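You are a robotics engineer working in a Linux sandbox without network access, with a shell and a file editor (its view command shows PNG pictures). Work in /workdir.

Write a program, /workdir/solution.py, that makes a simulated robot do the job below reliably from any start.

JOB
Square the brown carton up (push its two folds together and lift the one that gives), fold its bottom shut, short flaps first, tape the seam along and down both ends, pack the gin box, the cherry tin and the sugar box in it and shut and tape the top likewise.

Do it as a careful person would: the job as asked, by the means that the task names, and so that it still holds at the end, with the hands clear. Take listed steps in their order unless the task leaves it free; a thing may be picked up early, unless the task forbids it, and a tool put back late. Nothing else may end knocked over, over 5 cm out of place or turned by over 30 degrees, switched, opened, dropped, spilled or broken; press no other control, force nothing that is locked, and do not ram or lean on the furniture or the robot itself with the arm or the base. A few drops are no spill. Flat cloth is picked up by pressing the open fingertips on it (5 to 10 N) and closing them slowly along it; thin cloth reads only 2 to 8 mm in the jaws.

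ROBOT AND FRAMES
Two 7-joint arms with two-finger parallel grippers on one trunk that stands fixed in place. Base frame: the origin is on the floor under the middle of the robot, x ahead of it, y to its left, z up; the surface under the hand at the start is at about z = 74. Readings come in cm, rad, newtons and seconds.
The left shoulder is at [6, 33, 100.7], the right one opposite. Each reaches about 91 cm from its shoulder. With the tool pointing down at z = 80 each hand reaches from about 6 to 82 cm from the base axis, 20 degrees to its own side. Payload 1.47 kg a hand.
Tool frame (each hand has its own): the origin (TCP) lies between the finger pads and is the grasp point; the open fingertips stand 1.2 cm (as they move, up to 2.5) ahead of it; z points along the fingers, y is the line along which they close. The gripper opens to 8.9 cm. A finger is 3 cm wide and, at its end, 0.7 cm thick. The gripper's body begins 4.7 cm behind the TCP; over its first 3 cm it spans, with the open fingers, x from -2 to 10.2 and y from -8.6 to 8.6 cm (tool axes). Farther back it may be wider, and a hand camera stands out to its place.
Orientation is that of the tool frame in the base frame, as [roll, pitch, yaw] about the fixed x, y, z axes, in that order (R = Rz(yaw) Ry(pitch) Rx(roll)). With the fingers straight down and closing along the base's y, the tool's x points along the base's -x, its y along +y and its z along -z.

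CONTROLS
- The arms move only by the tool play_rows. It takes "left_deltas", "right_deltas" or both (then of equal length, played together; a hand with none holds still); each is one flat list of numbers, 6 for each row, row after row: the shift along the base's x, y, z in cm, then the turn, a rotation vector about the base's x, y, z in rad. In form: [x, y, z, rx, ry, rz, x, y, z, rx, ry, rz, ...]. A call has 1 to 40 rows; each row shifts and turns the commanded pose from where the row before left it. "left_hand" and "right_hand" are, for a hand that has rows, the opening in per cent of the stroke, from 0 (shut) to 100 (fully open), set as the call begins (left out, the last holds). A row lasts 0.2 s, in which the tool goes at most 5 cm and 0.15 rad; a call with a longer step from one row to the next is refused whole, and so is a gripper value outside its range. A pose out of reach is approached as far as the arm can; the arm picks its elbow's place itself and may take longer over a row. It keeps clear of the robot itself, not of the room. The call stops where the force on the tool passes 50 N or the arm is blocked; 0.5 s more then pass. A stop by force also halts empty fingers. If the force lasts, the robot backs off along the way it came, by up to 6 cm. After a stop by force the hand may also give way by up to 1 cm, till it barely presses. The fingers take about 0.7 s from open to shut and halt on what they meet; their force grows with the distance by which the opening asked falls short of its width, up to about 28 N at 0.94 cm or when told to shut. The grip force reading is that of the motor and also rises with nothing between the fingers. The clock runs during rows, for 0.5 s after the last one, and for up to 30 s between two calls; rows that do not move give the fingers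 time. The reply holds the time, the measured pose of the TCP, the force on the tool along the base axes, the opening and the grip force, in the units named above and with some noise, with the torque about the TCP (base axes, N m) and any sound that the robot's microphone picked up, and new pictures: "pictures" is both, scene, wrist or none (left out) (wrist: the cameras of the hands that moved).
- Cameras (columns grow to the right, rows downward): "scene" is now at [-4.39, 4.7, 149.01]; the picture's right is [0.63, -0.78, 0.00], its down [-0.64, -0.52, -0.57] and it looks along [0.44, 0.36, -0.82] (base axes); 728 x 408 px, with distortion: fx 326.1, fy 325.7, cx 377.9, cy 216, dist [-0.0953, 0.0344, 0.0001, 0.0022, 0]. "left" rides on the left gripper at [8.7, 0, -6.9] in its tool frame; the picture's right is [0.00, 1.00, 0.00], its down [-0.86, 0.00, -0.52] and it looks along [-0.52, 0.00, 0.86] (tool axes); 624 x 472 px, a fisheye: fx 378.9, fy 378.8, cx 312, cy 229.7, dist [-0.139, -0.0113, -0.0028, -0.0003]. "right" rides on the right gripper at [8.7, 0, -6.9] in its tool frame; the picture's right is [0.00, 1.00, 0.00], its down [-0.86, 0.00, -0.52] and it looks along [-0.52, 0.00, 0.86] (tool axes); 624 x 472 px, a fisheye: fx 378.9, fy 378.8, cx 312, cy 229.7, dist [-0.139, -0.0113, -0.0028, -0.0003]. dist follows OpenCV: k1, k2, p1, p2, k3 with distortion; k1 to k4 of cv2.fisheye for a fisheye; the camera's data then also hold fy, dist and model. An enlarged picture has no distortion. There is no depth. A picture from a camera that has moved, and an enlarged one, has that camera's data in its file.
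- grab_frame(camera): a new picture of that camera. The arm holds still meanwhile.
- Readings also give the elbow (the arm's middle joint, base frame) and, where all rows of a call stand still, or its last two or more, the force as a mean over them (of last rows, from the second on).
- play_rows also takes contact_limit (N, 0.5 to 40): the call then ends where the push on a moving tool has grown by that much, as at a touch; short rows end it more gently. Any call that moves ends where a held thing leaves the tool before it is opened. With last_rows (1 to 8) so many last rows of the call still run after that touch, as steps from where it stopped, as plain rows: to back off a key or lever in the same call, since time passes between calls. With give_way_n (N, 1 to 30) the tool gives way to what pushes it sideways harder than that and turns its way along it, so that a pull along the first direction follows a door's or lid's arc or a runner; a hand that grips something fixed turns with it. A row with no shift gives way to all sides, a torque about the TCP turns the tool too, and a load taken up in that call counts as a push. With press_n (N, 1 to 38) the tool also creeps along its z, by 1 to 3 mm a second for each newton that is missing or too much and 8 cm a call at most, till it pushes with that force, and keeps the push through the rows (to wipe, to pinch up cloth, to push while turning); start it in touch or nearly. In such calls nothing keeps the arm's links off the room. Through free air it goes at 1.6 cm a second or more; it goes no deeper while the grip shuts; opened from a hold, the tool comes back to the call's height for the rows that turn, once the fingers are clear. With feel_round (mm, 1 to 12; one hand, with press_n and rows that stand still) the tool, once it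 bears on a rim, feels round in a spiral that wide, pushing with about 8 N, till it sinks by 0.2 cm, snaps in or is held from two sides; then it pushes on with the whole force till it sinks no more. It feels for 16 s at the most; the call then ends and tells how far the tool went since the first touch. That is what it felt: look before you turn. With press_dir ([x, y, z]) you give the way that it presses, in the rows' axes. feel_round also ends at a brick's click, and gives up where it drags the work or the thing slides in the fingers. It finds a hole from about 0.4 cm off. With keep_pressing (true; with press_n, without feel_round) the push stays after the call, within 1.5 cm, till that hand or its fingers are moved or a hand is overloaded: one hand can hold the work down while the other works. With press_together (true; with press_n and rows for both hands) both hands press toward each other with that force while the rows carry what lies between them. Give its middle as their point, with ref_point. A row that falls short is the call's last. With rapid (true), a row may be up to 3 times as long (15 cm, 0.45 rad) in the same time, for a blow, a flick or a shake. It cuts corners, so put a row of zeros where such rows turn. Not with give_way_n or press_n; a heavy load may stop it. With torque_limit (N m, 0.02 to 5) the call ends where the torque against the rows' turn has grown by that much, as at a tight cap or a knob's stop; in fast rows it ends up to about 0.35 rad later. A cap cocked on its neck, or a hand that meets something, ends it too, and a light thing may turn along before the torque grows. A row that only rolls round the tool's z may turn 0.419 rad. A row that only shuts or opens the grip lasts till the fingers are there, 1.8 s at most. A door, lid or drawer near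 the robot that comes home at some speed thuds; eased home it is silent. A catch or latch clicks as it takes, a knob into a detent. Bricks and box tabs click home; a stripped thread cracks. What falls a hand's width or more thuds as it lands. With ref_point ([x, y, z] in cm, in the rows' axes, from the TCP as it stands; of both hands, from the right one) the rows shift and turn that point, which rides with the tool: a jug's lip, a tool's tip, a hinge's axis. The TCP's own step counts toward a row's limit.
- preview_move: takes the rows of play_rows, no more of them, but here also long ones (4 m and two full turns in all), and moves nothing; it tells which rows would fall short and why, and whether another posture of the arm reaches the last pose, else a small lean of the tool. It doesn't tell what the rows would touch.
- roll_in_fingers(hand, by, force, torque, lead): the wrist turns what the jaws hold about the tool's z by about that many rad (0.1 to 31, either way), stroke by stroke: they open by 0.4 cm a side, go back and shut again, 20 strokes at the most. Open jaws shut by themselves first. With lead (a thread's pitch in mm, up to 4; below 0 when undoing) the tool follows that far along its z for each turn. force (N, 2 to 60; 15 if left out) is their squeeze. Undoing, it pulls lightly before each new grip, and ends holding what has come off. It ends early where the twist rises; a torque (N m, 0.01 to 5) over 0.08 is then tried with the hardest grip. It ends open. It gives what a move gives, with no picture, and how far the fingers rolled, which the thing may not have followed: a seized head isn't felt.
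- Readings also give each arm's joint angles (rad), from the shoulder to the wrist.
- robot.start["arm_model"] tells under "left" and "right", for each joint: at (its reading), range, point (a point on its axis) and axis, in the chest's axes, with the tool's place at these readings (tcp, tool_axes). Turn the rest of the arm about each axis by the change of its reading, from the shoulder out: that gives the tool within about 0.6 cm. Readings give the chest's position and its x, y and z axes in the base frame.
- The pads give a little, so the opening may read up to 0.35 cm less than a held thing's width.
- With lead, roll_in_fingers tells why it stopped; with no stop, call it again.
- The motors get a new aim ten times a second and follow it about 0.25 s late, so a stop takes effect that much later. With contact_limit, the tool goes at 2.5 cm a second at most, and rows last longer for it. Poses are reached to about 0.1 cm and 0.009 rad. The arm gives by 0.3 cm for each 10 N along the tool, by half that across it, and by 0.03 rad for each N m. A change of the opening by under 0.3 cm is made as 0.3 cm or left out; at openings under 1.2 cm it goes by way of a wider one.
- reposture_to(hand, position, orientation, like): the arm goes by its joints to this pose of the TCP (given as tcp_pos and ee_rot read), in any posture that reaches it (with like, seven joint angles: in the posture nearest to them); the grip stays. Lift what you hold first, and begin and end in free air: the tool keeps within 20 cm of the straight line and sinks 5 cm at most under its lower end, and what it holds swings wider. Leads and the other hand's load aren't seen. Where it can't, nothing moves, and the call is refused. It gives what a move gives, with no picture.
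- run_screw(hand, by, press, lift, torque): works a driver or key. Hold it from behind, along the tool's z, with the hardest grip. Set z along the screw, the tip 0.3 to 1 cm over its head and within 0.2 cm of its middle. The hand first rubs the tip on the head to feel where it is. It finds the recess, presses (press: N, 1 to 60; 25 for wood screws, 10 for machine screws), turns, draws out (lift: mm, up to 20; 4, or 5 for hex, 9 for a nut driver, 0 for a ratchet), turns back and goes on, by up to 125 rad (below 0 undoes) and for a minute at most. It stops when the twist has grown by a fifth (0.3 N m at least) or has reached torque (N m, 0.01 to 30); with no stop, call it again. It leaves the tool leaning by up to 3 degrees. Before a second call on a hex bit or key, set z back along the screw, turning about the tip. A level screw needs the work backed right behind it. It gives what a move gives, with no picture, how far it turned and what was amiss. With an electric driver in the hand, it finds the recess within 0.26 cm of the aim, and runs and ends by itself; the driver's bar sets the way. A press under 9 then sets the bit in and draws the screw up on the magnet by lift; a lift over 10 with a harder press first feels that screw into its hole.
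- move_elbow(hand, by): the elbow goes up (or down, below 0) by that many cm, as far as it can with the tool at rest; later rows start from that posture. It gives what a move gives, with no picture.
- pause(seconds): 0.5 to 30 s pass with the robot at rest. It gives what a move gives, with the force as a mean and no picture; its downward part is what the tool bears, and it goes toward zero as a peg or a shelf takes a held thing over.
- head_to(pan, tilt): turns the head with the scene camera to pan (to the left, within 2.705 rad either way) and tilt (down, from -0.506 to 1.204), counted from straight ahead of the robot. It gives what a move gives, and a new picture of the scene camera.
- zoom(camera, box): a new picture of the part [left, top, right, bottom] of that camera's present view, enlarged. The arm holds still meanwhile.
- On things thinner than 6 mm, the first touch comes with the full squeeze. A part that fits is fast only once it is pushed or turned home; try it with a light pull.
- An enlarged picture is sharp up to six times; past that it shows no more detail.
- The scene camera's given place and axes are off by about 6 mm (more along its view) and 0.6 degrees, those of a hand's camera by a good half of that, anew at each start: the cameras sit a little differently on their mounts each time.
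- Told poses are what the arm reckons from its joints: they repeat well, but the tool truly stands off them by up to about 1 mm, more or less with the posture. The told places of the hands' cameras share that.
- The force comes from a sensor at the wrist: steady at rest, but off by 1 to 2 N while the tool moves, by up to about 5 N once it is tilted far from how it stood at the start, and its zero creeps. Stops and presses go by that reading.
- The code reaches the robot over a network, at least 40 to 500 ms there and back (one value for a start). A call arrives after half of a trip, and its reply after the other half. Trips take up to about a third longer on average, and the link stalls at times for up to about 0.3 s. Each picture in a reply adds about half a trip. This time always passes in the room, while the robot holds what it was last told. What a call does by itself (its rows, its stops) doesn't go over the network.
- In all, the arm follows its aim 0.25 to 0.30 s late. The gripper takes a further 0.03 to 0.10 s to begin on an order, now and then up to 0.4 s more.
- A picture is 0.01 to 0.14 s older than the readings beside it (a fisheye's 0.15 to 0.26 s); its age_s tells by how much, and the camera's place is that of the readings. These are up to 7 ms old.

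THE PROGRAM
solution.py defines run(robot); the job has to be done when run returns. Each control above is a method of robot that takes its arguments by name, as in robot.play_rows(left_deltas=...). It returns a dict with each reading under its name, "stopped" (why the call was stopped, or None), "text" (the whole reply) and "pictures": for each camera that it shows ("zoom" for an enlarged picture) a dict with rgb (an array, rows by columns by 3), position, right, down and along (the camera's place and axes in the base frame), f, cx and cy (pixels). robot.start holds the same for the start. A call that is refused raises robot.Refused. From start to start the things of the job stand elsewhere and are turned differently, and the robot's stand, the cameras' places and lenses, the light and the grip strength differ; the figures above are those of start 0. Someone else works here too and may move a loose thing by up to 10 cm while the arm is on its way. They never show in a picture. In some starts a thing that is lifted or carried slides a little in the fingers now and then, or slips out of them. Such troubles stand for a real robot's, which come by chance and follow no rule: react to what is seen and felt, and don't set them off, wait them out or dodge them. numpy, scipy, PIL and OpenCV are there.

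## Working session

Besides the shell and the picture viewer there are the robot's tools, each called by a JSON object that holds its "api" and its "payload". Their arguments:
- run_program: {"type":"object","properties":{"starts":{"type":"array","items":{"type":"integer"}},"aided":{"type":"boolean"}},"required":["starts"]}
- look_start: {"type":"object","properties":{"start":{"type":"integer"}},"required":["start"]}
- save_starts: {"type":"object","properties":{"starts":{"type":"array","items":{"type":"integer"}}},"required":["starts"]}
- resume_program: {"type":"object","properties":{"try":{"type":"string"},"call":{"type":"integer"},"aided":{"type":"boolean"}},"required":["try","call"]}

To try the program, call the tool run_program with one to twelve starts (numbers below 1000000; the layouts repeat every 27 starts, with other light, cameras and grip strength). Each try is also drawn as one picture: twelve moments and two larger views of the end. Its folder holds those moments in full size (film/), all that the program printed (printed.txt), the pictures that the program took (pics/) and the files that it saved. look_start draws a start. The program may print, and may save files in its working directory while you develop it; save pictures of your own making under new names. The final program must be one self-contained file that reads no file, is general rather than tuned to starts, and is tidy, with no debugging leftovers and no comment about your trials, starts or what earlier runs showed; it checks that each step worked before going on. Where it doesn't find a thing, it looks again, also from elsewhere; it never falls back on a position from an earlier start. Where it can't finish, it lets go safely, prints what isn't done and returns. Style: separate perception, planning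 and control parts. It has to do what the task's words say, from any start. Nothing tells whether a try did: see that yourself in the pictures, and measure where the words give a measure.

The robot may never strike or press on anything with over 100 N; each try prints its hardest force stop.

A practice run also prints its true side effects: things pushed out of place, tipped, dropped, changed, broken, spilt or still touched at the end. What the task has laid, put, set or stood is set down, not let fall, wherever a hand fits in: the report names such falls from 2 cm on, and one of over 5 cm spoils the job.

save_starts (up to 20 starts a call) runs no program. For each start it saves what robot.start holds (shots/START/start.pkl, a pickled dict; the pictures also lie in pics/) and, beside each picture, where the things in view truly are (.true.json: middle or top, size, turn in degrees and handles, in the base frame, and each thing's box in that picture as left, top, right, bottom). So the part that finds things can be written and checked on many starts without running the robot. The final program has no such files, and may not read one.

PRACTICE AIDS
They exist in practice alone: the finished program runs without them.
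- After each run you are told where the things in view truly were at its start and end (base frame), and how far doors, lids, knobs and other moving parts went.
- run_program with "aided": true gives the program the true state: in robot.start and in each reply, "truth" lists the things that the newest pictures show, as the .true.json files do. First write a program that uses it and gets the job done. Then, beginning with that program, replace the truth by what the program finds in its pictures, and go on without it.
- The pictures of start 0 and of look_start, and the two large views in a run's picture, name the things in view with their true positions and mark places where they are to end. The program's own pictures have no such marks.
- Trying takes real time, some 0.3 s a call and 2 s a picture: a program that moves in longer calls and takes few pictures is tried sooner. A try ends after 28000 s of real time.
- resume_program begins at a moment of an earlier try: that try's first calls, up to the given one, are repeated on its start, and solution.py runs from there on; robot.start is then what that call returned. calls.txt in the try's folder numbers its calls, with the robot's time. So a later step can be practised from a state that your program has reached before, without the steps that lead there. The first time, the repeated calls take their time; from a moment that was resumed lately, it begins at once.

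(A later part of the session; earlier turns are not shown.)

```bash
cd /workdir; cat src/p0_base.py; cat src/p3_plan.py | sed -n 1,260p
```

```text
"""Make up a flat carton, tape its bottom, pack three goods in it, and tape its top.

Parts: geometry, perception (pictures to poses), planning (poses and arm postures),
control (moves and touches) and the job's steps. Lengths in cm, forces in N, base frame.
"""
import re
from contextlib import suppress
from dataclasses import dataclass
from functools import partial
from itertools import cycle

import cv2
import numpy as np
from scipy import ndimage, optimize
from scipy.spatial.transform import Rotation

# ================================================================ geometry

X, Y, Z = np.eye(3)
HANDS = ('left', 'right')
TABLE = 74.0


class Trouble(Exception):
    """A step cannot be carried out, or did not work."""


def unit(v):
    v = np.asarray(v, float)
    return v / np.linalg.norm(v)


def cos(degrees):
    return np.cos(np.radians(degrees))


def sin(degrees):
    return np.sin(np.radians(degrees))


def turn(axis, degrees):
    return Rotation.from_rotvec(unit(axis) * np.radians(degrees)).as_matrix()


def rotvec(matrix):
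    return Rotation.from_matrix(matrix).as_rotvec()


def heading(degrees):
    return np.array([cos(degrees), sin(degrees), 0.0])


def bearing(v):
    return float(np.degrees(np.arctan2(v[1], v[0])))


def wrap(degrees, period=360.0):
    return (degrees + period / 2) % period - period / 2


def at_height(p, z):
    return np.array([p[0], p[1], z])


def frame(z, x):
    """Tool axes with the fingers along z and the camera's side toward x."""
    z = unit(z)
    x = unit(np.asarray(x, float) - z * np.dot(x, z))
    return np.column_stack([x, np.cross(z, x), z])


def shifted(pose, by):
    return pose[0] + by, pose[1]


def backed(pose, by):
    """The pose drawn back along its fingers."""
    return shifted(pose, -pose[1][:, 2] * by)


def between(a, b, share):
    spin = Rotation.from_rotvec(rotvec(b[1] @ a[1].T) * share).as_matrix()
    return a[0] + (b[0] - a[0]) * share, spin @ a[1]


def gap(a, b):
    """Distance (cm) and angle (rad) between two poses."""
    return np.linalg.norm(b[0] - a[0]), np.linalg.norm(rotvec(b[1] @ a[1].T))


# ================================================================ planning: poses of the hands
# A plan is a dict of stages, in their order; a stage gives each hand that moves in it a list of poses.

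STROKE = 8.9
SIDES = {'left': 1, 'right': -1}
PARK = {'left': (np.array([23.0, 32.0, 116.0]), frame(-Z, heading(-15))),
        'right': (np.array([23.0, -33.0, 116.0]), frame(-Z, heading(15)))}
STOPS = {hand: [PARK[hand], shifted(PARK[hand], X * 14 - Y * 14 * side), shifted(PARK[hand], X * 24 - Y * 8 * side)]
         for hand, side in SIDES.items()}


def ways_of(plan):
    return {hand: [pose for stage in plan.values() for pose in stage.get(hand, ())]
            for hand in HANDS if any(hand in stage for stage in plan.values())}


def both(pose, values):
    """A stage in which each hand goes through pose(hand, value)."""
    return {hand: [pose(hand, value) for value in values] for hand in HANDS}


def ahead(width):
    """How far the fingertips stand ahead of the TCP."""
    return np.sqrt(30.25 - (width / 2 - 0.87) ** 2) - 3


def hand_points(pose, width):
    """Corners of the fingers, knuckles, body and camera."""
    knuckle = [np.interp(width, (0, 3.5, 6.3, 8.9), v) for v in ((5.1, 6.7, 7.8, 8.6), (-4, -4.7, -5.6, -6.8))]
    parts = [block((4.6, 10.2, 0), (0, 0, -4.7)), block((7.4, 8.4, 0), (0, 0, -15.5)),
             block((2.3, 3.4, 3.7), (-4.65, 0, -10.15)), block((3.3, 3.6, 3.2), (8.95, 0, -8.1))]
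    for side in (1, -1):
        parts += [block((breadth, 1.3, 3), (0, side * (width / 2 + 0.65), ahead(width) - 2.4)) for breadth in (1, 3)]
        parts += [block((3, 0.6, 0), (0, side * (width / 2 + 0.3), ahead(width))),
                  block((1.4, 0, 0), (0, side * knuckle[0], knuckle[1]))]
    return pose[0] + np.vstack(parts) @ pose[1].T


def pointing(spot, hand, lean, pitch):
    """Where the fingers point: down, pitched forward, with the hand leaning out to its own side."""
    return (spot.along * sin(pitch) - Z * cos(pitch)) * cos(lean) - spot.across * SIDES[hand] * sin(lean)


def outward(spot, hand, lean, pitch):
    return frame(pointing(spot, hand, lean, pitch), spot.across * SIDES[hand])


def touch(point, tool, width=0.0, x=0.0, y=0.0):
    """The pose that has the fingertips' place (x, y) at the point."""
    return point - tool @ (x, y, ahead(width)), tool


def stand(point, tool, width=0.0, y=0.0):
    """The pose that has the fingertips' lower edge at the point's height."""
    return touch(point + Z * 1.5 * abs(tool[2, 0]), tool, width, y=y)


def raised(pose, rise, top):
    """The pose raised by up to rise, toward having the fingers at the height top, and drawn in if it is far out."""
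    by = np.clip(top - hand_points(pose, 4)[:, 2].min(), 0, rise)
    return shifted(pose, (Z - X * np.interp(pose[0][0], (48, 58), (0, 0.4))) * by)


@dataclass
class Swing:
    """A move by the joints, from the start pose to the end pose in the posture; margin is the room that it leaves."""
    margin: float
    start: tuple
    end: tuple
    posture: np.ndarray


def plan_swing(arm, pose, now, way, room, obstacles):
    """A swing to the start of the way: straight there if that is clear of the obstacles, else higher up."""
    top, options = TABLE + max(bulk.top for bulk in obstacles) + 6, []
    for rise in (0, 8, 16):
        start, end = raised(pose, rise, top), raised(way[0], rise, top)
        on_rise, q = arm.follow(now[None], [pose, start], room)
        on_way, on_swing, posture = arm.best_posture([end] + way, room, q[0], obstacles)
        lost = max(0.0, min(arm.margin(now[None], room)[0], 1) - on_rise[0])
        options.append(Swing(min(on_way + 1, on_swing - lost), start, end, posture))
        if options[-1].margin > min(2.0, on_way):
            break
    return max(options, key=lambda swing: swing.margin)


def plan_route(arm, pose, now, way, room, obstacles, stops):
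    """One swing to the start of the way or, if that leaves more room, two by way of one of the stops."""
    route = [plan_swing(arm, pose, now, way, room, obstacles)]
    for stop in stops:
        least = min(swing.margin for swing in route)
        if least > 1:
            break
        out = plan_swing(arm, pose, now, [stop], room, obstacles)
        back = plan_swing(arm, stop, out.posture, way, room, obstacles)
        if min(out.margin, back.margin) > least + 0.7:
            route = [out, back]
    return route


def lifted(pose, top):
    """The pose raised straight up till the fingers are at the height top, if they are lower."""
    return shifted(pose, Z * max(0.0, top - hand_points(pose, 4)[:, 2].min()))


def relieved(pose, force):
    """The pose moved a little away from what pushes on it from the side."""
    push = at_height(force, 0)
    return shifted(pose, unit(push) * 2 if np.linalg.norm(push) > 5 else 0)


def look_pose(points, room, bearing_of_camera, obstacles):
    x, y, _ = np.mean(points, 0)
    height = max(29, 10 + max(bulk.top for bulk in obstacles))
    return np.array([np.clip(x, 35, 55), min(y, room.left - 16), TABLE + height]), frame(-Z, heading(bearing_of_camera))


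def plan_slide(spot, target, pitch):
    """Both hands press on the flat carton and slide it to the target."""
    def pose(hand, at, height):
        return stand(at.world((-2, 14 * SIDES[hand], height)), frame(pointing(at, hand, 8, pitch), at.along))
    return dict(over=both(lambda hand, _: pose(hand, spot, 14), [0]),
                near=both(lambda hand, _: pose(hand, spot, 5), [0]),
                down=both(lambda hand, _: pose(hand, spot, 1.4), [0]),
                slide=both(lambda hand, share: pose(hand, spot.toward(target, share), 1.0), (0.25, 0.5, 0.75, 1)),
                up=both(lambda hand, _: pose(hand, target, 14), [0]))


def plan_square(shape, spot, pitch, sink=0.0):
    """The hands push the folds together and the right one lifts its fold. It then bears down on that fold, by sink,
    so that the carton cannot slide, and bends the walls on to their stop, from where they spring back to square."""
    first = shape.angle

    def left(angle, inward, height=0.0):
        lean = max(10, angle - 54)
        tool = frame(pointing(spot, 'left', lean, 0), spot.along)
        return touch(spot.world((0, FOLD - pushed(first, angle) - inward, 0.05 + 1.2 * sin(lean) + height)), tool, y=0.6)

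    def right(angle, inward, height=0.0):
        lean, radius = np.interp(angle, (50, 80), (1, -12)), WALL - sink
        tool = frame(pointing(spot, 'right', lean, 0), spot.along) @ turn(Y, pitch * min(angle / 100, 1))
        hinge = WALL - FOLD - pushed(first, angle)
        fold = spot.world((0, hinge - radius * cos(angle) + inward, 0.7 + radius * sin(angle) + height))
        return touch(fold + tool[:, 2] * 0.85, tool, y=-0.6)

    def open_by(height):
        return dict(left=[left(first, -1.2, height + 14 * sin(first) * (height > 5))], right=[right(first, -1.2, height)])

    def squeeze(angles):
        return dict(left=[left(a, squeezed(a)) for a in angles],
                    right=[right(a, squeezed(a), min(40 - a, 0) / 100) for a in angles])

    return dict(over=open_by(13), near=open_by(4.5), down=open_by(0), push=squeeze([first]),
                lift=squeeze([a for a in (6, 12, 20, 30, 40, 50, 60, 70) if a > first] + [80]),
                leave=dict(left=[left(80, -2, 1), left(80, -5, 16)]),
                bend=dict(right=[right(a, 0, -0.4) for a in (85, 90, 100, 110, 120, 128, 136)]),
                back=dict(right=[right(a, -1, 1.2 + sink) for a in (125, 112, 100, 90)] + [right(80, -4, 7 + sink)]))


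def squeezed(angle):
    """How far each hand aims past its fold."""
    return np.interp(angle, (12, 30, 40, 50, 80), (1.6, 0.8, 0.8, 0.65, 0.15))


def pushed(first, angle):
    """How far the left hand pushes the carton toward the right one while the walls rise from first to the angle."""
    return 11 * (cos(first) - cos(min(angle, 80)))


def squared_spot(shape, spot):
    return Spot(*spot.world((0, FOLD + 1 - pushed(shape.angle, 80) - 12, 0))[:2], spot.yaw)


def plan_tip(shape, spot, target, pitch, angle):
    """Both hands clamp the carton from the sides, tip it forward by the angle and set it down at the target."""
    def pose(hand, share, gap_to_wall, lift=0.0):
        at = spot.toward(target, share)
        points = (shape.points - Z * shape.height) @ turn(Y, angle * share).T
        point = at.world((0, SIDES[hand] * (shape.half[1] + SKIN + gap_to_wall), lift - points[:, 2].min()))
        return touch(point, outward(at, hand, 24, pitch - angle * share), CLAMP, x=-1.5)
    return dict(over=both(lambda hand, _: pose(hand, 0, 4, 12), [0]),
                down=both(lambda hand, _: pose(hand, 0, 1.5), [0]),
                clamp=both(lambda hand, _: pose(hand, 0, -0.6), [0]),
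                turn=both(lambda hand, share: pose(hand, share, -0.6, 1.5 if angle else 0.3), np.linspace(0, 1, 10)),
                lower=both(lambda hand, _: pose(hand, 1, -0.6, 0.05), [0]),
                release=both(lambda hand, _: pose(hand, 1, 1.0, 0.05), [0]),
                up=both(lambda hand, _: pose(hand, 1, 5, 7), [0]))


CLAMP = 5.0


def on_flap(shape, spot, hand, angle, radius, lift):
    """A point of the flap on the hand's side, with the flap bent inward by the angle; lift is out of its outer face."""
    out = spot.across * SIDES[hand]
    hinge = shape.middle(spot) + out * shape.half[1] + Z * (SHORT_HINGE if shape.half[1] == LONG else LONG_HINGE)
    return hinge + (Z * cos(angle) - out * sin(angle)) * radius + (Z * sin(angle) + out * cos(angle)) * lift


def flap_stages(pose, angles, back):
    """The hands bend their flaps through the angles, let them spring back along their arc and leave."""
    return dict(over=both(lambda hand, a: shifted(pose(hand, a), Z * 5), angles[:1]), down=both(pose, angles[:1]),
                bend=both(pose, angles[1:]), back=both(pose, back),
                up=both(lambda hand, a: shifted(pose(hand, a), Z * 6), back[-1:]))


def plan_short_flaps(shape, spot, pitch, deepest):
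    def pose(hand, angle):
        point = on_flap(shape, spot, hand, angle, 6, 0.2) - spot.along * pitch / 10
        return touch(point, outward(spot, hand, 8.5, pitch), x=-1.1)
    return flap_stages(pose, (-25, 0, 20, 40, 60, 75, 90, deepest - 10, deepest), (deepest - 12, 85, 65))


def plan_long_flaps(shape, spot, pitch):
    def pose(hand, angle):
        tool = outward(spot, hand, 28, pitch)
        if angle < 62:
            return touch(on_flap(shape, spot, hand, angle, 7, SKIN), tool, x=-1.45)
        return touch(on_flap(shape, spot, hand, angle, 4.1, SKIN), tool, x=1.45)
    return flap_stages(pose, (-18, 0, 15, 30, 45, 61.9, 75, 90, 98), (80, 61.9, 45, 30))


def plan_pin(shape, spot):
    """The open left hand spans the gap between the short flaps and holds both down."""
    def stage(*heights):
        return dict(left=[touch(shape.middle(spot) + spot.across * 3.5 + Z * (SHORT_HINGE + height),
                                outward(spot, 'left', 12, 0), STROKE, x=1.45) for height in heights])
    return dict(over=stage(12), near=stage(3), down=stage(-0.6), up=stage(12))


def plan_long_flap(shape, spot, hand, pitch, sink=0.0):
    """One hand takes a long flap round by its edge. It bears down on it, by sink, so that the carton cannot slide."""
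    def pose(angle, height=0.0):
        tool = outward(spot, hand, np.interp(angle, (0, 62), (10, 28)), pitch)
        radius, place = (FLAP, 0) if angle < 62 else (6.5, 1.45)
        point = on_flap(shape, spot, hand, angle, radius, SKIN) - spot.along * 7
        return touch(point + Z * (height - sink * np.interp(angle, (15, 60), (1, 0))), tool, x=place)
    return dict(over={hand: [pose(0, 4)]}, down={hand: [pose(0, 0.2)]},
                bend={hand: [pose(angle) for angle in (10, 20, 30, 40, 50, 60, 75, 91)]},
                back={hand: [pose(75), pose(60, 0.3), pose(45, 0.8)]}, up={hand: [pose(45, 6)]})


def plan_turn(shape, spot, target, pitch):
    """The right hand pinches the flap that is to end on the right and turns the carton to the target."""
    def pose(share, lift):
        at = spot.toward(target, share)
        tool = frame(pointing(at, 'right', 0, pitch), at.along)
        return touch(on_flap(shape, at, 'right', 0, FLAP - 2.4, 0) + Z * lift, tool)
    return dict(over=dict(right=[pose(0, 6)]), down=dict(right=[pose(0, 0)]),
                turn=dict(right=[pose(share, 0.5) for share in np.linspace(0, 1, 9)] + [pose(1, 0)]),
                up=dict(right=[pose(1, 6)]))


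def plan_hold(shape, spot, pitch):
    """The left hand holds both long flaps down at the near end; later, the carton beside the seam."""
    def seam(height, width):
        tool = frame(pointing(spot, 'left', 0, pitch), spot.along)
        return stand(spot.world((-9.7, 0, shape.top + height)), tool, width)

    def side(height):
```

```bash
cd /workdir; cat src/p3_plan.py | sed -n 260,500p; cat dev/ed.py; ls runs | tail -8
```

```text
    def side(height):
        tool = frame(pointing(spot, 'left', 27, pitch / 2), spot.along)
        return stand(spot.world((-1, 6.2, shape.top + height)), tool, y=-0.6)
    return dict(over=dict(left=[seam(9, 6)]), down=dict(left=[seam(5.5, 6), seam(2, 6)]), shut=dict(left=[seam(0, 4)]),
                lift=dict(left=[seam(3, 4)]), aside=dict(left=[side(3), side(0.6)]), up=dict(left=[side(8)]))


GRASP, GRASP_AXES = np.array([4.4, 0, -0.2]), frame((1, 0, -1), (1, 0, 1))    # the hand, from the gun's handle
GUN_LOAD = Load([(((13, 2.6, 0) - GRASP) @ GRASP_AXES, 5.5), (((22, -2.5, 0) - GRASP) @ GRASP_AXES, 3.5)], Z @ GRASP_AXES)
ROLLER, ROLLER_RADIUS = np.array([23.6, -3.3, 0.3]), 1.1


def gun_axes(spot, lean):
    """The gun nose down over the seam, with its handle leaning toward the robot."""
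    nose = spot.along * sin(lean) - Z * cos(lean)
    return np.column_stack([nose, np.cross(nose, spot.across), -spot.across])


def gun_give(axes):
    """How far the roller gives way (cm) for each newton on it."""
    return axes @ np.diag([0.03, 0.22, 0.22]) @ axes.T


def gun_pose(roller, axes):
    """The hand's pose that has the roller at its place; a leaning gun sags under its own weight."""
    sag = -0.7 * axes[2, 1] * axes[:, 1]
    return roller - sag + axes @ (GRASP - ROLLER), axes @ GRASP_AXES


@dataclass
class Mark:
    """A place on the roller's way: the card's point and normal, the gun's axes and how hard it presses."""
    point: np.ndarray
    normal: np.ndarray
    axes: np.ndarray
    force: float

    def hovering(self, off, by=np.zeros(3)):
        return gun_pose(self.point + self.normal * (ROLLER_RADIUS + off) + by, self.axes)

    def pressing(self, error):
        return self.hovering(0, error - gun_give(self.axes) @ self.normal * self.force)


def seam_track(shape, spot):
    """The roller's way up the far wall, along the seam and down the near wall, where the gun tilts to cut."""
    end = LONG + SKIN
    tail = 4.8 if shape.other_flaps == SHUT else 5.4    # the second strip has to stop short of the first

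    def mark(along, depth, slope, lean, force):
        return Mark(spot.world((along, 0, shape.top - depth)), spot.along * cos(slope) + Z * sin(slope),
                    gun_axes(spot, lean), force)
    return dict(far_wall=[mark(end, depth, 0, 7, 4.5) for depth in (tail, 3, 0.9)],
                far_edge=[mark(end - 0.15, 0.3, 30, 8, 4.7), mark(end - 0.25, 0.15, 60, 10, 5)],
                start=[mark(end - 0.6, 0, 90, 12, 6), mark(9.5, 0, 90, 12, 8), mark(6.5, 0, 90, 12, 8)],
                seam=[mark(3, 0, 90, 20, 6), mark(-2, 0, 90, 32, 5.5), mark(-7, 0, 90, 44, 5.5), mark(1 - end, 0, 90, 50, 5.5)],
                near_edge=[mark(0.6 - end, 0, 105, 50, 5), mark(-0.15 - end, 0.6, 110, 50, 4.5),
                           mark(-0.1 - end, 0.75, 135, 50, 4.5), mark(-0.6 - end, 0.4, 180, 50, 0), mark(-0.3 - end, 1.2, 180, 50, 0)],
                near_wall=[mark(-end, depth, 180, 50, 5) for depth in (1.2, 2.4, 3.7, tail)],
                cut=[mark(-end, tail - 0.2, 180, lean, 3.2) for lean in (45, 42, 39, 36, 33)]
                + [mark(-end, 4.4, 180, lean, 4.3) for lean in (42, 37, 32, 28)])


def plan_gun(gun, room):
    """The right hand takes the tape gun up, or lays it down."""
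    def stage(*heights):
        axes = np.column_stack([gun.along, gun.across, Z]) @ GRASP_AXES
        return dict(right=[(gun.world(GRASP + Z * (2.9 + height)), axes) for height in heights])
    high = shifted(stage(22)['right'][0], X * min(0, room.back - 20 - gun.world(GRASP)[0]))
    return dict(over=dict(right=[high] + stage(10)['right']), near=stage(6), down=stage(0.7),
                up=dict(right=stage(3, 10)['right'] + [high]))


def gun_layout(home, room, yaw=0):
    """A place near the tape gun's own that leaves the hand room behind it."""
    return Spot(min(home.x + 4, 58, room.back - 29), home.y + 1 - 12 * sin(yaw), yaw)


def plan_handle(stance, gun, side, pitch, camera):
    """The right hand takes hold of the tape gun close behind its head, or lets go of it: from its right side (1)
    or its wrong side (-1), pitched toward its nose, with the camera turned from the nose by so many degrees."""
    axes = turn(Z, gun.yaw) @ stance.axes @ np.diag([1, side, side])
    pose = (gun.world(Z * stance.height) + axes @ (np.interp(pitch, (0, 25), (3, 4)), 0, 0.2),
            axes @ turn(Y, -pitch) @ frame(-Z, heading(camera)))
    stages = dict(over=[shifted(backed(pose, 10), Z * 8), backed(pose, 10)], near=[backed(pose, 6)], down=[pose],
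                  up=[(at_height(pose[0], TABLE + 29), pose[1])])
    return {name: dict(right=way) for name, way in stages.items()}


def loose_load(stance, gun, pose):
    """The tape gun in the hand that has taken hold of it at the pose."""
    centres = [gun.world(Z * stance.height + stance.axes[:, 0] * along) for along in (13, 21)]
    return Load([((centre - pose[0]) @ pose[1], radius) for centre, radius in zip(centres, (7, 5))], -Z)


def plan_tape(shape, spot):
    """The right hand carries the tape gun over the carton, from beside it and back to there."""
    track = seam_track(shape, spot)
    first, last, aside = track['far_wall'][0], track['cut'][2], spot.across * -15
    beside = first.point - first.normal * 3 + aside + Z * 12
    stages = dict(slanted=[gun_pose(beside, track['near_wall'][0].axes)], upright=[gun_pose(beside, first.axes)],
                  above=[first.hovering(2, Z * 8)], enter=[first.hovering(1.5, Z * 4), first.hovering(1.0)],
                  tape=[mark.hovering(0) for mark in (track['start'][0], *track['seam'][::3], track['near_wall'][-1], last)],
                  leave=[last.hovering(2.5), last.hovering(2.5, Z * 11), last.hovering(-10, aside + Z * 12)])
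    return {name: dict(right=way) for name, way in stages.items()}


def hand_at_gun(gun):
    return Bulk(Spot(*gun.world((-3, 0, 0))[:2], gun.yaw), (12, 6.5), 30)


def tape_targets(room, things):
    """Places for taping, the likeliest first: far from the robot the seam has to point at the right shoulder's side."""
    obstacles = bulks(things) + [hand_at_gun(things[GUN])]
    x = max(room.front + 11.5, min(50, room.back - 20))
    y, yaw = np.interp(x, (42, 54, 62), (10, 4, -4)), (51 - x) * 1.2
    targets = [Spot(x, y + dy, yaw + swing) for dy in (0, -3, 3, -6, 6, 9, 12) for swing in (0, -8, 8)]
    return [t for t in targets if clearance(t.world(footprint(LONG, SHORT)), obstacles) > 3] or targets


def footprint(along, across):
    return np.array([(x, y, 0.5) for x in np.linspace(-along, along, 14) for y in np.linspace(-across, across, 21)])


def flat_target(spot, room, obstacles):
    """Where the flat carton has to lie for the hands to have room at its folds."""
    rim = footprint(13.1, FOLD)
    origin = Spot(0, 0, 0)
    down = plan_square(FLAT, origin, 0)['down']
    hands = origin.local(np.vstack([hand_points(down['left'][0], 0), hand_points(down['right'][0], 0)]))
    room_now = min(clearance(spot.world(rim), obstacles), 1.0)
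    best_x = max(room.front + 8, min(48, room.back - 18))

    def worth(target):
        way = min(clearance(spot.toward(target, share).world(rim), obstacles) for share in (0.25, 0.5, 0.75, 1))
        return (min(clearance(target.world(hands), obstacles), 2) + 5 * min(way - room_now, 0)
                - 0.1 * max(abs(target.x - best_x) - 3, 0) - 0.03 * max(abs(target.yaw) - 8, 0)
                - 0.01 * target.distance(spot) - 0.2 * (target is not spot))

    return max([spot] + [Spot(x, spot.y + dy, spot.yaw * share) for x in np.linspace(spot.x, best_x, 4)
                         for dy in range(-8, 9) for share in (1, 0.6, 0.3, 0)], key=worth)


# How each good is held: how far off its middle, and how far the hand leans toward its camera.
HOLDS = {'gin box': (-1.4, 0), 'cherry tin': (0, 22), 'sugar box': (1.5, 0)}
# Their places on the carton's floor (along, across, bearing of the camera), in the order of packing.
# The hand fits between the carton's walls only aslant, which sets this pattern.
SLOTS = {'gin box': (-0.9, 0.7, 228), 'cherry tin': (-7.75, 2.25, -36), 'sugar box': (6.6, -2.6, 135)}
MIRRORS = (-1, 1), (-1, -1), (1, 1), (1, -1)    # the ways round in which it can lie
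GRIPS = {GUN: 2.2, **{name: size[1] for name, size in GOODS.items()}}    # the opening that each thing reads
REACHES = {None: 3, GUN: 20, **dict.fromkeys(GOODS, 5)}                  # and how far down from the fingers it may reach
FLOOR, CARRY = 0.72, 23.5    # heights over the table: the carton's floor, and the foot of a good on its way in


def hold_pose(name, spot, height=0.0):
    """The left hand round a good, with its camera toward the spot's x."""
    offset, lean = HOLDS[name]
    tool = frame(-Z * cos(lean) - spot.along * sin(lean), spot.along)
    return touch(spot.world((offset, 0, 1.6 + sin(lean) + height)) + tool[:, 2] * 0.7, tool, GOODS[name][1])


def grasps(name, spot, obstacles, needed):
    """The ways round in which the open hand has the needed room at a good, the handiest first."""
    length, width, _ = GOODS[name]
    yaws = range(-150, 180, 20) if length == width else (spot.yaw, spot.yaw + 180)
    spots = [Spot(spot.x, spot.y, wrap(yaw)) for yaw in sorted(yaws, key=lambda yaw: abs(wrap(yaw + 60)))]
    return [s for s in spots if clearance(hand_points(hold_pose(name, s), width + 1.5), obstacles) > needed]


def plan_pick(name, grasp):
    high = hold_pose(name, Spot(min(grasp.x, 60), grasp.y - 2, grasp.yaw), CARRY)
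    return dict(over=dict(left=[high, hold_pose(name, grasp, 9)]), near=dict(left=[hold_pose(name, grasp, 4.2)]),
                down=dict(left=[hold_pose(name, grasp)]), up=dict(left=[hold_pose(name, grasp, 9), high]))


def slot(name, spot, mirror):
    along, across, camera = SLOTS[name]
    flip = np.array([*mirror, 0])
    return Spot(*spot.world(flip * (along, across, 0))[:2], spot.yaw + bearing(flip * heading(camera)))


def plan_place(name, spot, mirror):
    """A good goes in a little nearer to the middle than its place, and moves over just above the other goods."""
    place = slot(name, spot, mirror)
    entry = Spot(*(place.foot - spot.along * 0.12 * spot.local(place.foot)[0])[:2], place.yaw)

    def stage(*stops):
        return dict(left=[hold_pose(name, at, height) for at, height in stops])
    return dict(over=stage((entry, CARRY)), near=stage((entry, 19.5)),
                down=stage((entry, 7), (place, 5.2), (place, FLOOR - 0.1)), up=stage((place, CARRY)))


def plan_drag(name, spot, target, lean, pitch):
    """The left hand, with its slim side toward the window, presses on a good and slides it to the target."""
    tool = frame(pointing(Spot(0, 0, 0), 'right', lean, pitch), -Y)
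    corner = -np.sign(tool[2, :2]) * (1.45, 0.5)

    def pose(share, height):
        return touch(spot.toward(target, share).foot + Z * (GOODS[name][2] + height), tool, x=corner[0], y=corner[1])
    shares = np.linspace(0, 1, 2 + int(spot.distance(target) / 6))[1:]
    return dict(over=dict(left=[shifted(pose(0, 20), X * min(0, 64 - spot.x) - Y * 3), backed(pose(0, 3), 6)]),
                near=dict(left=[pose(0, 3)]), down=dict(left=[pose(0, 0.4)]),
                slide=dict(left=[pose(share, 0) for share in shares]), up=dict(left=[pose(1, 8), pose(1, 20)]))


def drag_targets(name, spot, room, obstacles):
    """The places in easy reach to which a good can slide in a straight line, the nearest first."""
    length, width, _ = GOODS[name]
    rim = drum(width / 2, 0, Z) if length == width else footprint(length / 2, width / 2)
    needed = min(clearance(spot.world(rim), obstacles) - 0.1, 0.8)
    targets = [Spot(x, y, spot.yaw) for x in np.arange(room.front + 6, 75, 2.0) for y in room.left - np.arange(10, 30, 2.0)]
    for target in sorted(targets, key=spot.distance):
        way = np.vstack([spot.toward(target, share).world(rim) for share in np.linspace(0.1, 1, 10)])
        if spot.distance(target) > 3 and clearance(way, obstacles) > needed:
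            hand = hand_points(plan_drag(name, spot, target, 14, 16)['slide']['left'][-1], 0)
            if clearance(hand, obstacles) > 0.5:
                yield target


def clear_target(x, y, half, obstacles):
    """The place nearest to (x, y), along y, where the carton leaves the hands room beside it."""
    targets = [Spot(x, y + dy, 0) for dy in (0, 3, -3, 6, -6, 9, -9)]
    return max(targets, key=lambda target: min(clearance(target.world(footprint(*half)), obstacles), 5))


def folding_target(room, obstacles):
    return clear_target(max(room.front + 9, 46), room.left - 46, (SHORT, LONG), obstacles)


def packing_target(room, obstacles):
    return clear_target(max(room.front + 10, min(46, room.back - 21)), room.left - 42, (LONG, SHORT), obstacles)


def sub(p,a,b,cnt=1):
    s=open(p).read(); assert a in s,(p,a); open(p,'w').write(s.replace(a,b,cnt))
def cut(p,a,b,new):
    s=open(p).read(); i=s.index(a); j=s.index(b,i) if b else len(s); open(p,'w').write(s[:i]+new+s[j:])
P0,P1,P2,P3,P4,P5,D=['/workdir/src/'+n for n in ('p0_base.py','p1_see.py','p2_arm.py','p3_plan.py','p4_control.py','p5_job.py','dbg.py')]
065_start18
065_start4
066_start0
066_start18
066_start23
066_start24
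066_start26
066_start4
```

```bash
cd /workdir; grep -n -i -B6 -A14 "50 N\|passed" runs/066_start23/log.txt | cut -c1-230 | head -60; echo ------; grep -n -B22 -A6 "nothing to press" runs/066_start18/log.txt | cut -c1-230 | head -60; cat runs/066_start23/printed.txt | tail -20 | cut -c1-200
```

```text
49-carton (50.8 5.8 0.2) -> (50.7 5.9 0.2) q0.91 h0.00 k1.00 err 0.11 0.03 z87.1 yaw -1.0
50-bent t 185.0 | l [50.89, 9.9, 95.19] F[0.4, 1.8, 7.8] w0.0 | r [50.85, 1.86, 95.17] F[-1.0, -2.0, 7.6] w0.0
51-  #  bB=90 bW=92 fB=90 lB=90 lW=88 rB=90 rW=88 | ([50.7, -2.3, 87.1], 1.0, 90)
52-== 6 tape call 105 t 189.1
53-carton (50.7 5.9 0.2) -> (50.9 6.1 1.9) q0.90 h0.00 k0.99 err 0.25 0.27 z87.1 yaw 2.6
54-sight tape gun (55.7 -21.5 -6.2) (55.9 -21.9 -5.7) 0.88 0.04
55:STOP stopped in row 1 (right hand): the force on the tool passed its limit at 50 N (the readings are from after the stop); the commanded pose is now the measured one
56-at t 211.2 | l [22.97, 32.02, 116.02] F[-0.1, 0.1, -0.5] w0.0 | r [60.19, -22.3, 76.82] F[-2.0, -2.2, 5.0] w2.2
57:Beginning a step anew: a move did not get to its end: stopped in row 1 (right hand): the force on the tool passed its limit at 50 N (the readings are from after the stop); the commanded pose is now the measured one.
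58-Traceback (most recent call last):
59-  File "solution.py", line 1331, in grip
60-    self.move({hand: [self.aim[hand]]}, grip={hand: width}, rest=4)
61-    ~~~~~~~~~^^^^^^^^^^^^^^^^^^^^^^^^^^^^^^^^^^^^^^^^^^^^^^^^^^^^^^
62-  File "solution.py", line 1316, in move
63-    raise Trouble(f'a move did not get to its end: {stopped}')
64:<run_path>.Trouble: a move did not get to its end: stopped in row 1 (right hand): the force on the tool passed its limit at 50 N (the readings are from after the stop); the commanded pose is now the measured one
65-
66-TROUBLE t 211.2 | l [22.97, 32.02, 116.02] F[-0.1, 0.1, -0.5] w0.0 | r [60.19, -22.3, 76.82] F[-2.0, -2.2, 5.0] w2.2
67-  # TROUBLE fB=48 lB=90 lW=88 rB=89 rW=88 | ([50.6, -2.3, 87.1], 1.0, 90)
68-TRUE MOVE 124 red tape gun [ 65.6 -21.1  76.9] [ 65.6 -20.9 103.3] -6.0 1
69-TRUE MOVE 125 red tape gun [ 65.6 -20.9 103.3] [ 26.1 -30.3 112.4] 15.0 45
70-carton (50.9 6.1 1.9) -> (50.9 6.1 1.8) q0.90 h0.00 k1.00 err 0.22 0.25 z87.1 yaw 2.5
71-TRUE MOVE 127 red tape gun [ 26.1 -30.3 112.4] [ 65.6 -21.1  86.7] -6.0 1
72-SOUND 128 heard: thud
73-TRUE MOVE 128 red tape gun [ 65.6 -21.1  86.7] [ 64.6 -22.6  76.9] -2.0 0
74-sight tape gun (55.9 -21.9 -5.7) (55.6 -24.2 -1.5) 0.89 0.04
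75-sight tape gun (55.6 -24.2 -1.5) (55.6 -24.2 -1.4) 0.88 0.05
76-weights [ 0.4 -0.1 -4.3] [ 0.   0.2 -4.1] [ 0.54  0.29 -0.51  1.31  0.93  1.46  1.5 ]
77-  slip h [ 0.04  0.03 -0.13] about v -0.6 about w -0.4
78-choose [6.07]
------
216-  roll [52.63 15.06 84.56] 12 F [1.17 0.11 7.85] err [-0.15 -0.03  0.02] heard: rip
217-aside t 724.3 | l [43.49, 19.86, 86.83] F[-3.2, 0.9, 9.7] w0.0 | r [51.36, 15.12, 105.17] F[1.7, 0.9, 4.1] w2.18
218-  #  bB=90 bT=90 fB=90 fT=90 lB=90 lT=90 lW=89 rB=90 rT=90 rW=89 | ([43.8, 21.6, 79.2], 14.0, 90)
219-  slip h [ 0.17 -0.04  0.02] about v -0.9 about w 0.4
220-  roll [49.22 14.24 84.56] 20 F [0.83 0.43 6.86] err [-0.15 -0.03  0.02] heard: rip
221-  roll [44.36 13.07 84.56] 32 F [ 0.17 -0.04  5.25] err [-0.15 -0.03  0.05] heard: rip
222-  roll [39.5  11.91 84.56] 44 F [0.12 0.09 4.64] err [-0.15 -0.03  0.03] heard: rip, rip
223-  roll [39.5  11.91 84.56] 44 F [0.02 0.09 5.54] err [-0.15 -0.03 -0.04]
224-  roll [35.24 10.89 84.56] 50 F [-0.4 -0.2  6.6] err [-0.15 -0.03 -0.03] heard: rip
225-  roll [33.98 10.58 83.36] 50 F [-2.  -0.3 -0.1] err [-0.15 -0.03  0.07]
226-  roll [34.27 10.65 83.36] 50 F [-5.6 -1.6 -0.5] err [-0.15 -0.03  0.07] heard: rip
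227-  roll [34.27 10.65 82.16] 50 F [-5.6 -1.2  0.5] err [-0.21 -0.05  0.07]
228-  roll [34.27 10.65 80.86] 50 F [-5.2 -1.1  0.4] err [-0.26 -0.06  0.07] heard: rip
229-  roll [34.27 10.65 79.76] 50 F [-4.5 -1.   0.1] err [-0.28 -0.07  0.07] heard: rip
230-  slip h [0.17 0.05 0.  ] about v -0.9 about w -0.8
231-  roll [34.27 10.65 79.96] 45 F [-3.28 -0.91 -0.66] err [-0.25 -0.06  0.07]
232-  roll [34.27 10.65 79.96] 42 F [-4.57 -1.32 -0.24] err [-0.25 -0.06  0.07] heard: snap
233-carton (46.3 13.5 13.5) -> (46.3 13.7 14.4) q0.94 h0.00 k1.00 err 0.14 -0.02 z79.2 yaw 0.2
234-tape contrast [0.36 0.36 0.36 0.36 0.36 0.37 0.37 0.37 0.37 0.37 0.37 0.39]
235-tape contrast [0.29 0.28 0.28 0.28]
236-== 19 return_gun call 435 t 758.9
237-  slip h [ 0.08  0.   -0.12] about v -0.6 about w -0.3
238:Beginning a step anew: there was nothing to press on.
239-Traceback (most recent call last):
240-  File "solution.py", line 1894, in set_gun_down
241-    hands.press(['right'], -Z, 4, 2)
242-    ~~~~~~~~~~~^^^^^^^^^^^^^^^^^^^^^
243-  File "solution.py", line 1344, in press
244:    raise Trouble('there was nothing to press on')
245:<run_path>.Trouble: there was nothing to press on
246-
247-TROUBLE t 781.8 | l [23.0, 32.01, 115.98] F[0.2, -0.8, -1.3] w0.0 | r [42.34, -11.0, 85.12] F[0.8, 0.5, -3.1] w2.18
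248-  # TROUBLE bB=90 bT=90 bW=91 fB=90 fT=90 lB=90 lT=90 lW=89 rT=90 | ([44.0, 21.6, 79.2], 14.0, 90)
249-SOUND 458 heard: thud, thud
250-STOP stopped in row 9 (right hand): the held thing left the tool; the commanded pose is now the measured one
251-at t 795.3 | l [23.0, 32.02, 115.98] F[0.0, -0.7, -1.3] w2.0 | r [42.25, -10.9, 110.62] F[0.3, 0.8, 0.8] w0.0
Beginning a step anew: a move did not get to its end: stopped in row 1 (right hand): the force on the tool passed its limit at 50 N (the readings are from after the stop); the commanded pose is now th
TRUE MOVE 124 red tape gun [ 65.6 -21.1  76.9] [ 65.6 -20.9 103.3] -6.0 1
TRUE MOVE 125 red tape gun [ 65.6 -20.9 103.3] [ 26.1 -30.3 112.4] 15.0 45
TRUE MOVE 127 red tape gun [ 26.1 -30.3 112.4] [ 65.6 -21.1  86.7] -6.0 1
SOUND 128 heard: thud
TRUE MOVE 128 red tape gun [ 65.6 -21.1  86.7] [ 64.6 -22.6  76.9] -2.0 0
END after 20 park call 471 real 1188
```

```bash
cd /workdir; ls runs/066_start18 | head -40; sed -n 434,452p runs/066_start18/calls.txt | cut -c1-330; sed -n 250,275p runs/066_start18/log.txt | cut -c1-200
```

```text
calls.txt
ck0.pkl
ck1.pkl
ck10.pkl
ck11.pkl
ck12.pkl
ck13.pkl
ck14.pkl
ck15.pkl
ck16.pkl
ck17.pkl
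ck18.pkl
ck19.pkl
ck2.pkl
ck20.pkl
ck3.pkl
ck4.pkl
ck5.pkl
ck6.pkl
ck7.pkl
ck8.pkl
ck9.pkl
film
film.png
log.txt
pics
printed.txt
solution.py
434 759.0 s zoom
435 759.3 s zoom
436 761.8 s play_rows
437 761.9 s preview_move
438 766.6 s play_rows
439 768.4 s play_rows
440 768.5 s grab_frame
441 769.4 s play_rows
442 770.3 s play_rows
443 771.1 s play_rows
444 772.8 s play_rows
445 773.6 s play_rows
446 774.5 s play_rows
447 775.5 s play_rows
448 776.5 s play_rows
449 777.5 s play_rows
450 778.5 s play_rows
451 779.3 s play_rows
452 780.1 s play_rows
STOP stopped in row 9 (right hand): the held thing left the tool; the commanded pose is now the measured one
at t 795.3 | l [23.0, 32.02, 115.98] F[0.0, -0.7, -1.3] w2.0 | r [42.25, -10.9, 110.62] F[0.3, 0.8, 0.8] w0.0
sight tape gun (38.1 -9.1 -18.6) (40.1 -10.4 -30.6) 0.0 1.0
find tape gun (34.8 -17.8 -0.6) 0.93 False False
choose [7.41]
choose [7.68]
move gun (34.8 -17.8 -0.6) (37.0 -8.1 0.0) (1, 0, 0)
lifted t 815.7 | l [23.01, 32.01, 115.98] F[0.1, -0.9, -1.1] w2.0 | r [37.74, -17.88, 102.9] F[0.8, 0.5, -3.4] w2.18
  gun ([44.2, -16.2, 102.6], -1.0, 1, [[34.8, -17.9, 102.7]])
swung t 817.6 | l [23.01, 32.02, 115.98] F[0.1, -0.7, -1.1] w2.0 | r [39.98, -8.1, 102.87] F[0.8, 0.3, -3.3] w2.18
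  gun ([46.4, -6.4, 102.7], 0.0, 0, [[37.0, -8.2, 102.7]])
laid t 830.5 | l [22.99, 32.01, 115.98] F[0.0, -0.9, -1.1] w2.0 | r [39.94, -8.07, 77.06] F[-0.9, -1.0, 5.8] w2.18
  gun ([46.3, -6.5, 76.9], 0.0, 0, [[36.9, -8.2, 76.9]])
  gun ([46.3, -6.5, 76.9], 0.0, 0, [[36.9, -8.2, 76.9]])
sight tape gun (37.0 -8.1 0.0) (37.0 -7.8 0.2) 0.93 0.05
sight tape gun (37.0 -7.8 0.2) (37.0 -7.8 0.2) 0.93 0.05
STOP stopped in row 5 (right hand): the held thing left the tool; the commanded pose is now the measured one
at t 859.0 | l [22.99, 32.01, 115.98] F[0.1, -0.8, -1.1] w2.0 | r [41.44, -7.9, 86.31] F[0.6, 0.5, 0.7] w0.0
Beginning a step anew: a move did not get to its end: stopped in row 5 (right hand): the held thing left the tool; the commanded pose is now the measured one.
Traceback (most recent call last):
  File "solution.py", line 1920, in take_gun
    hands.move(plan['up'], step=2.5)
    ~~~~~~~~~~^^^^^^^^^^^^^^^^^^^^^^
  File "solution.py", line 1316, in move
    raise Trouble(f'a move did not get to its end: {stopped}')
<run_path>.Trouble: a move did not get to its end: stopped in row 5 (right hand): the held thing left the tool; the commanded pose is now the measured one
```

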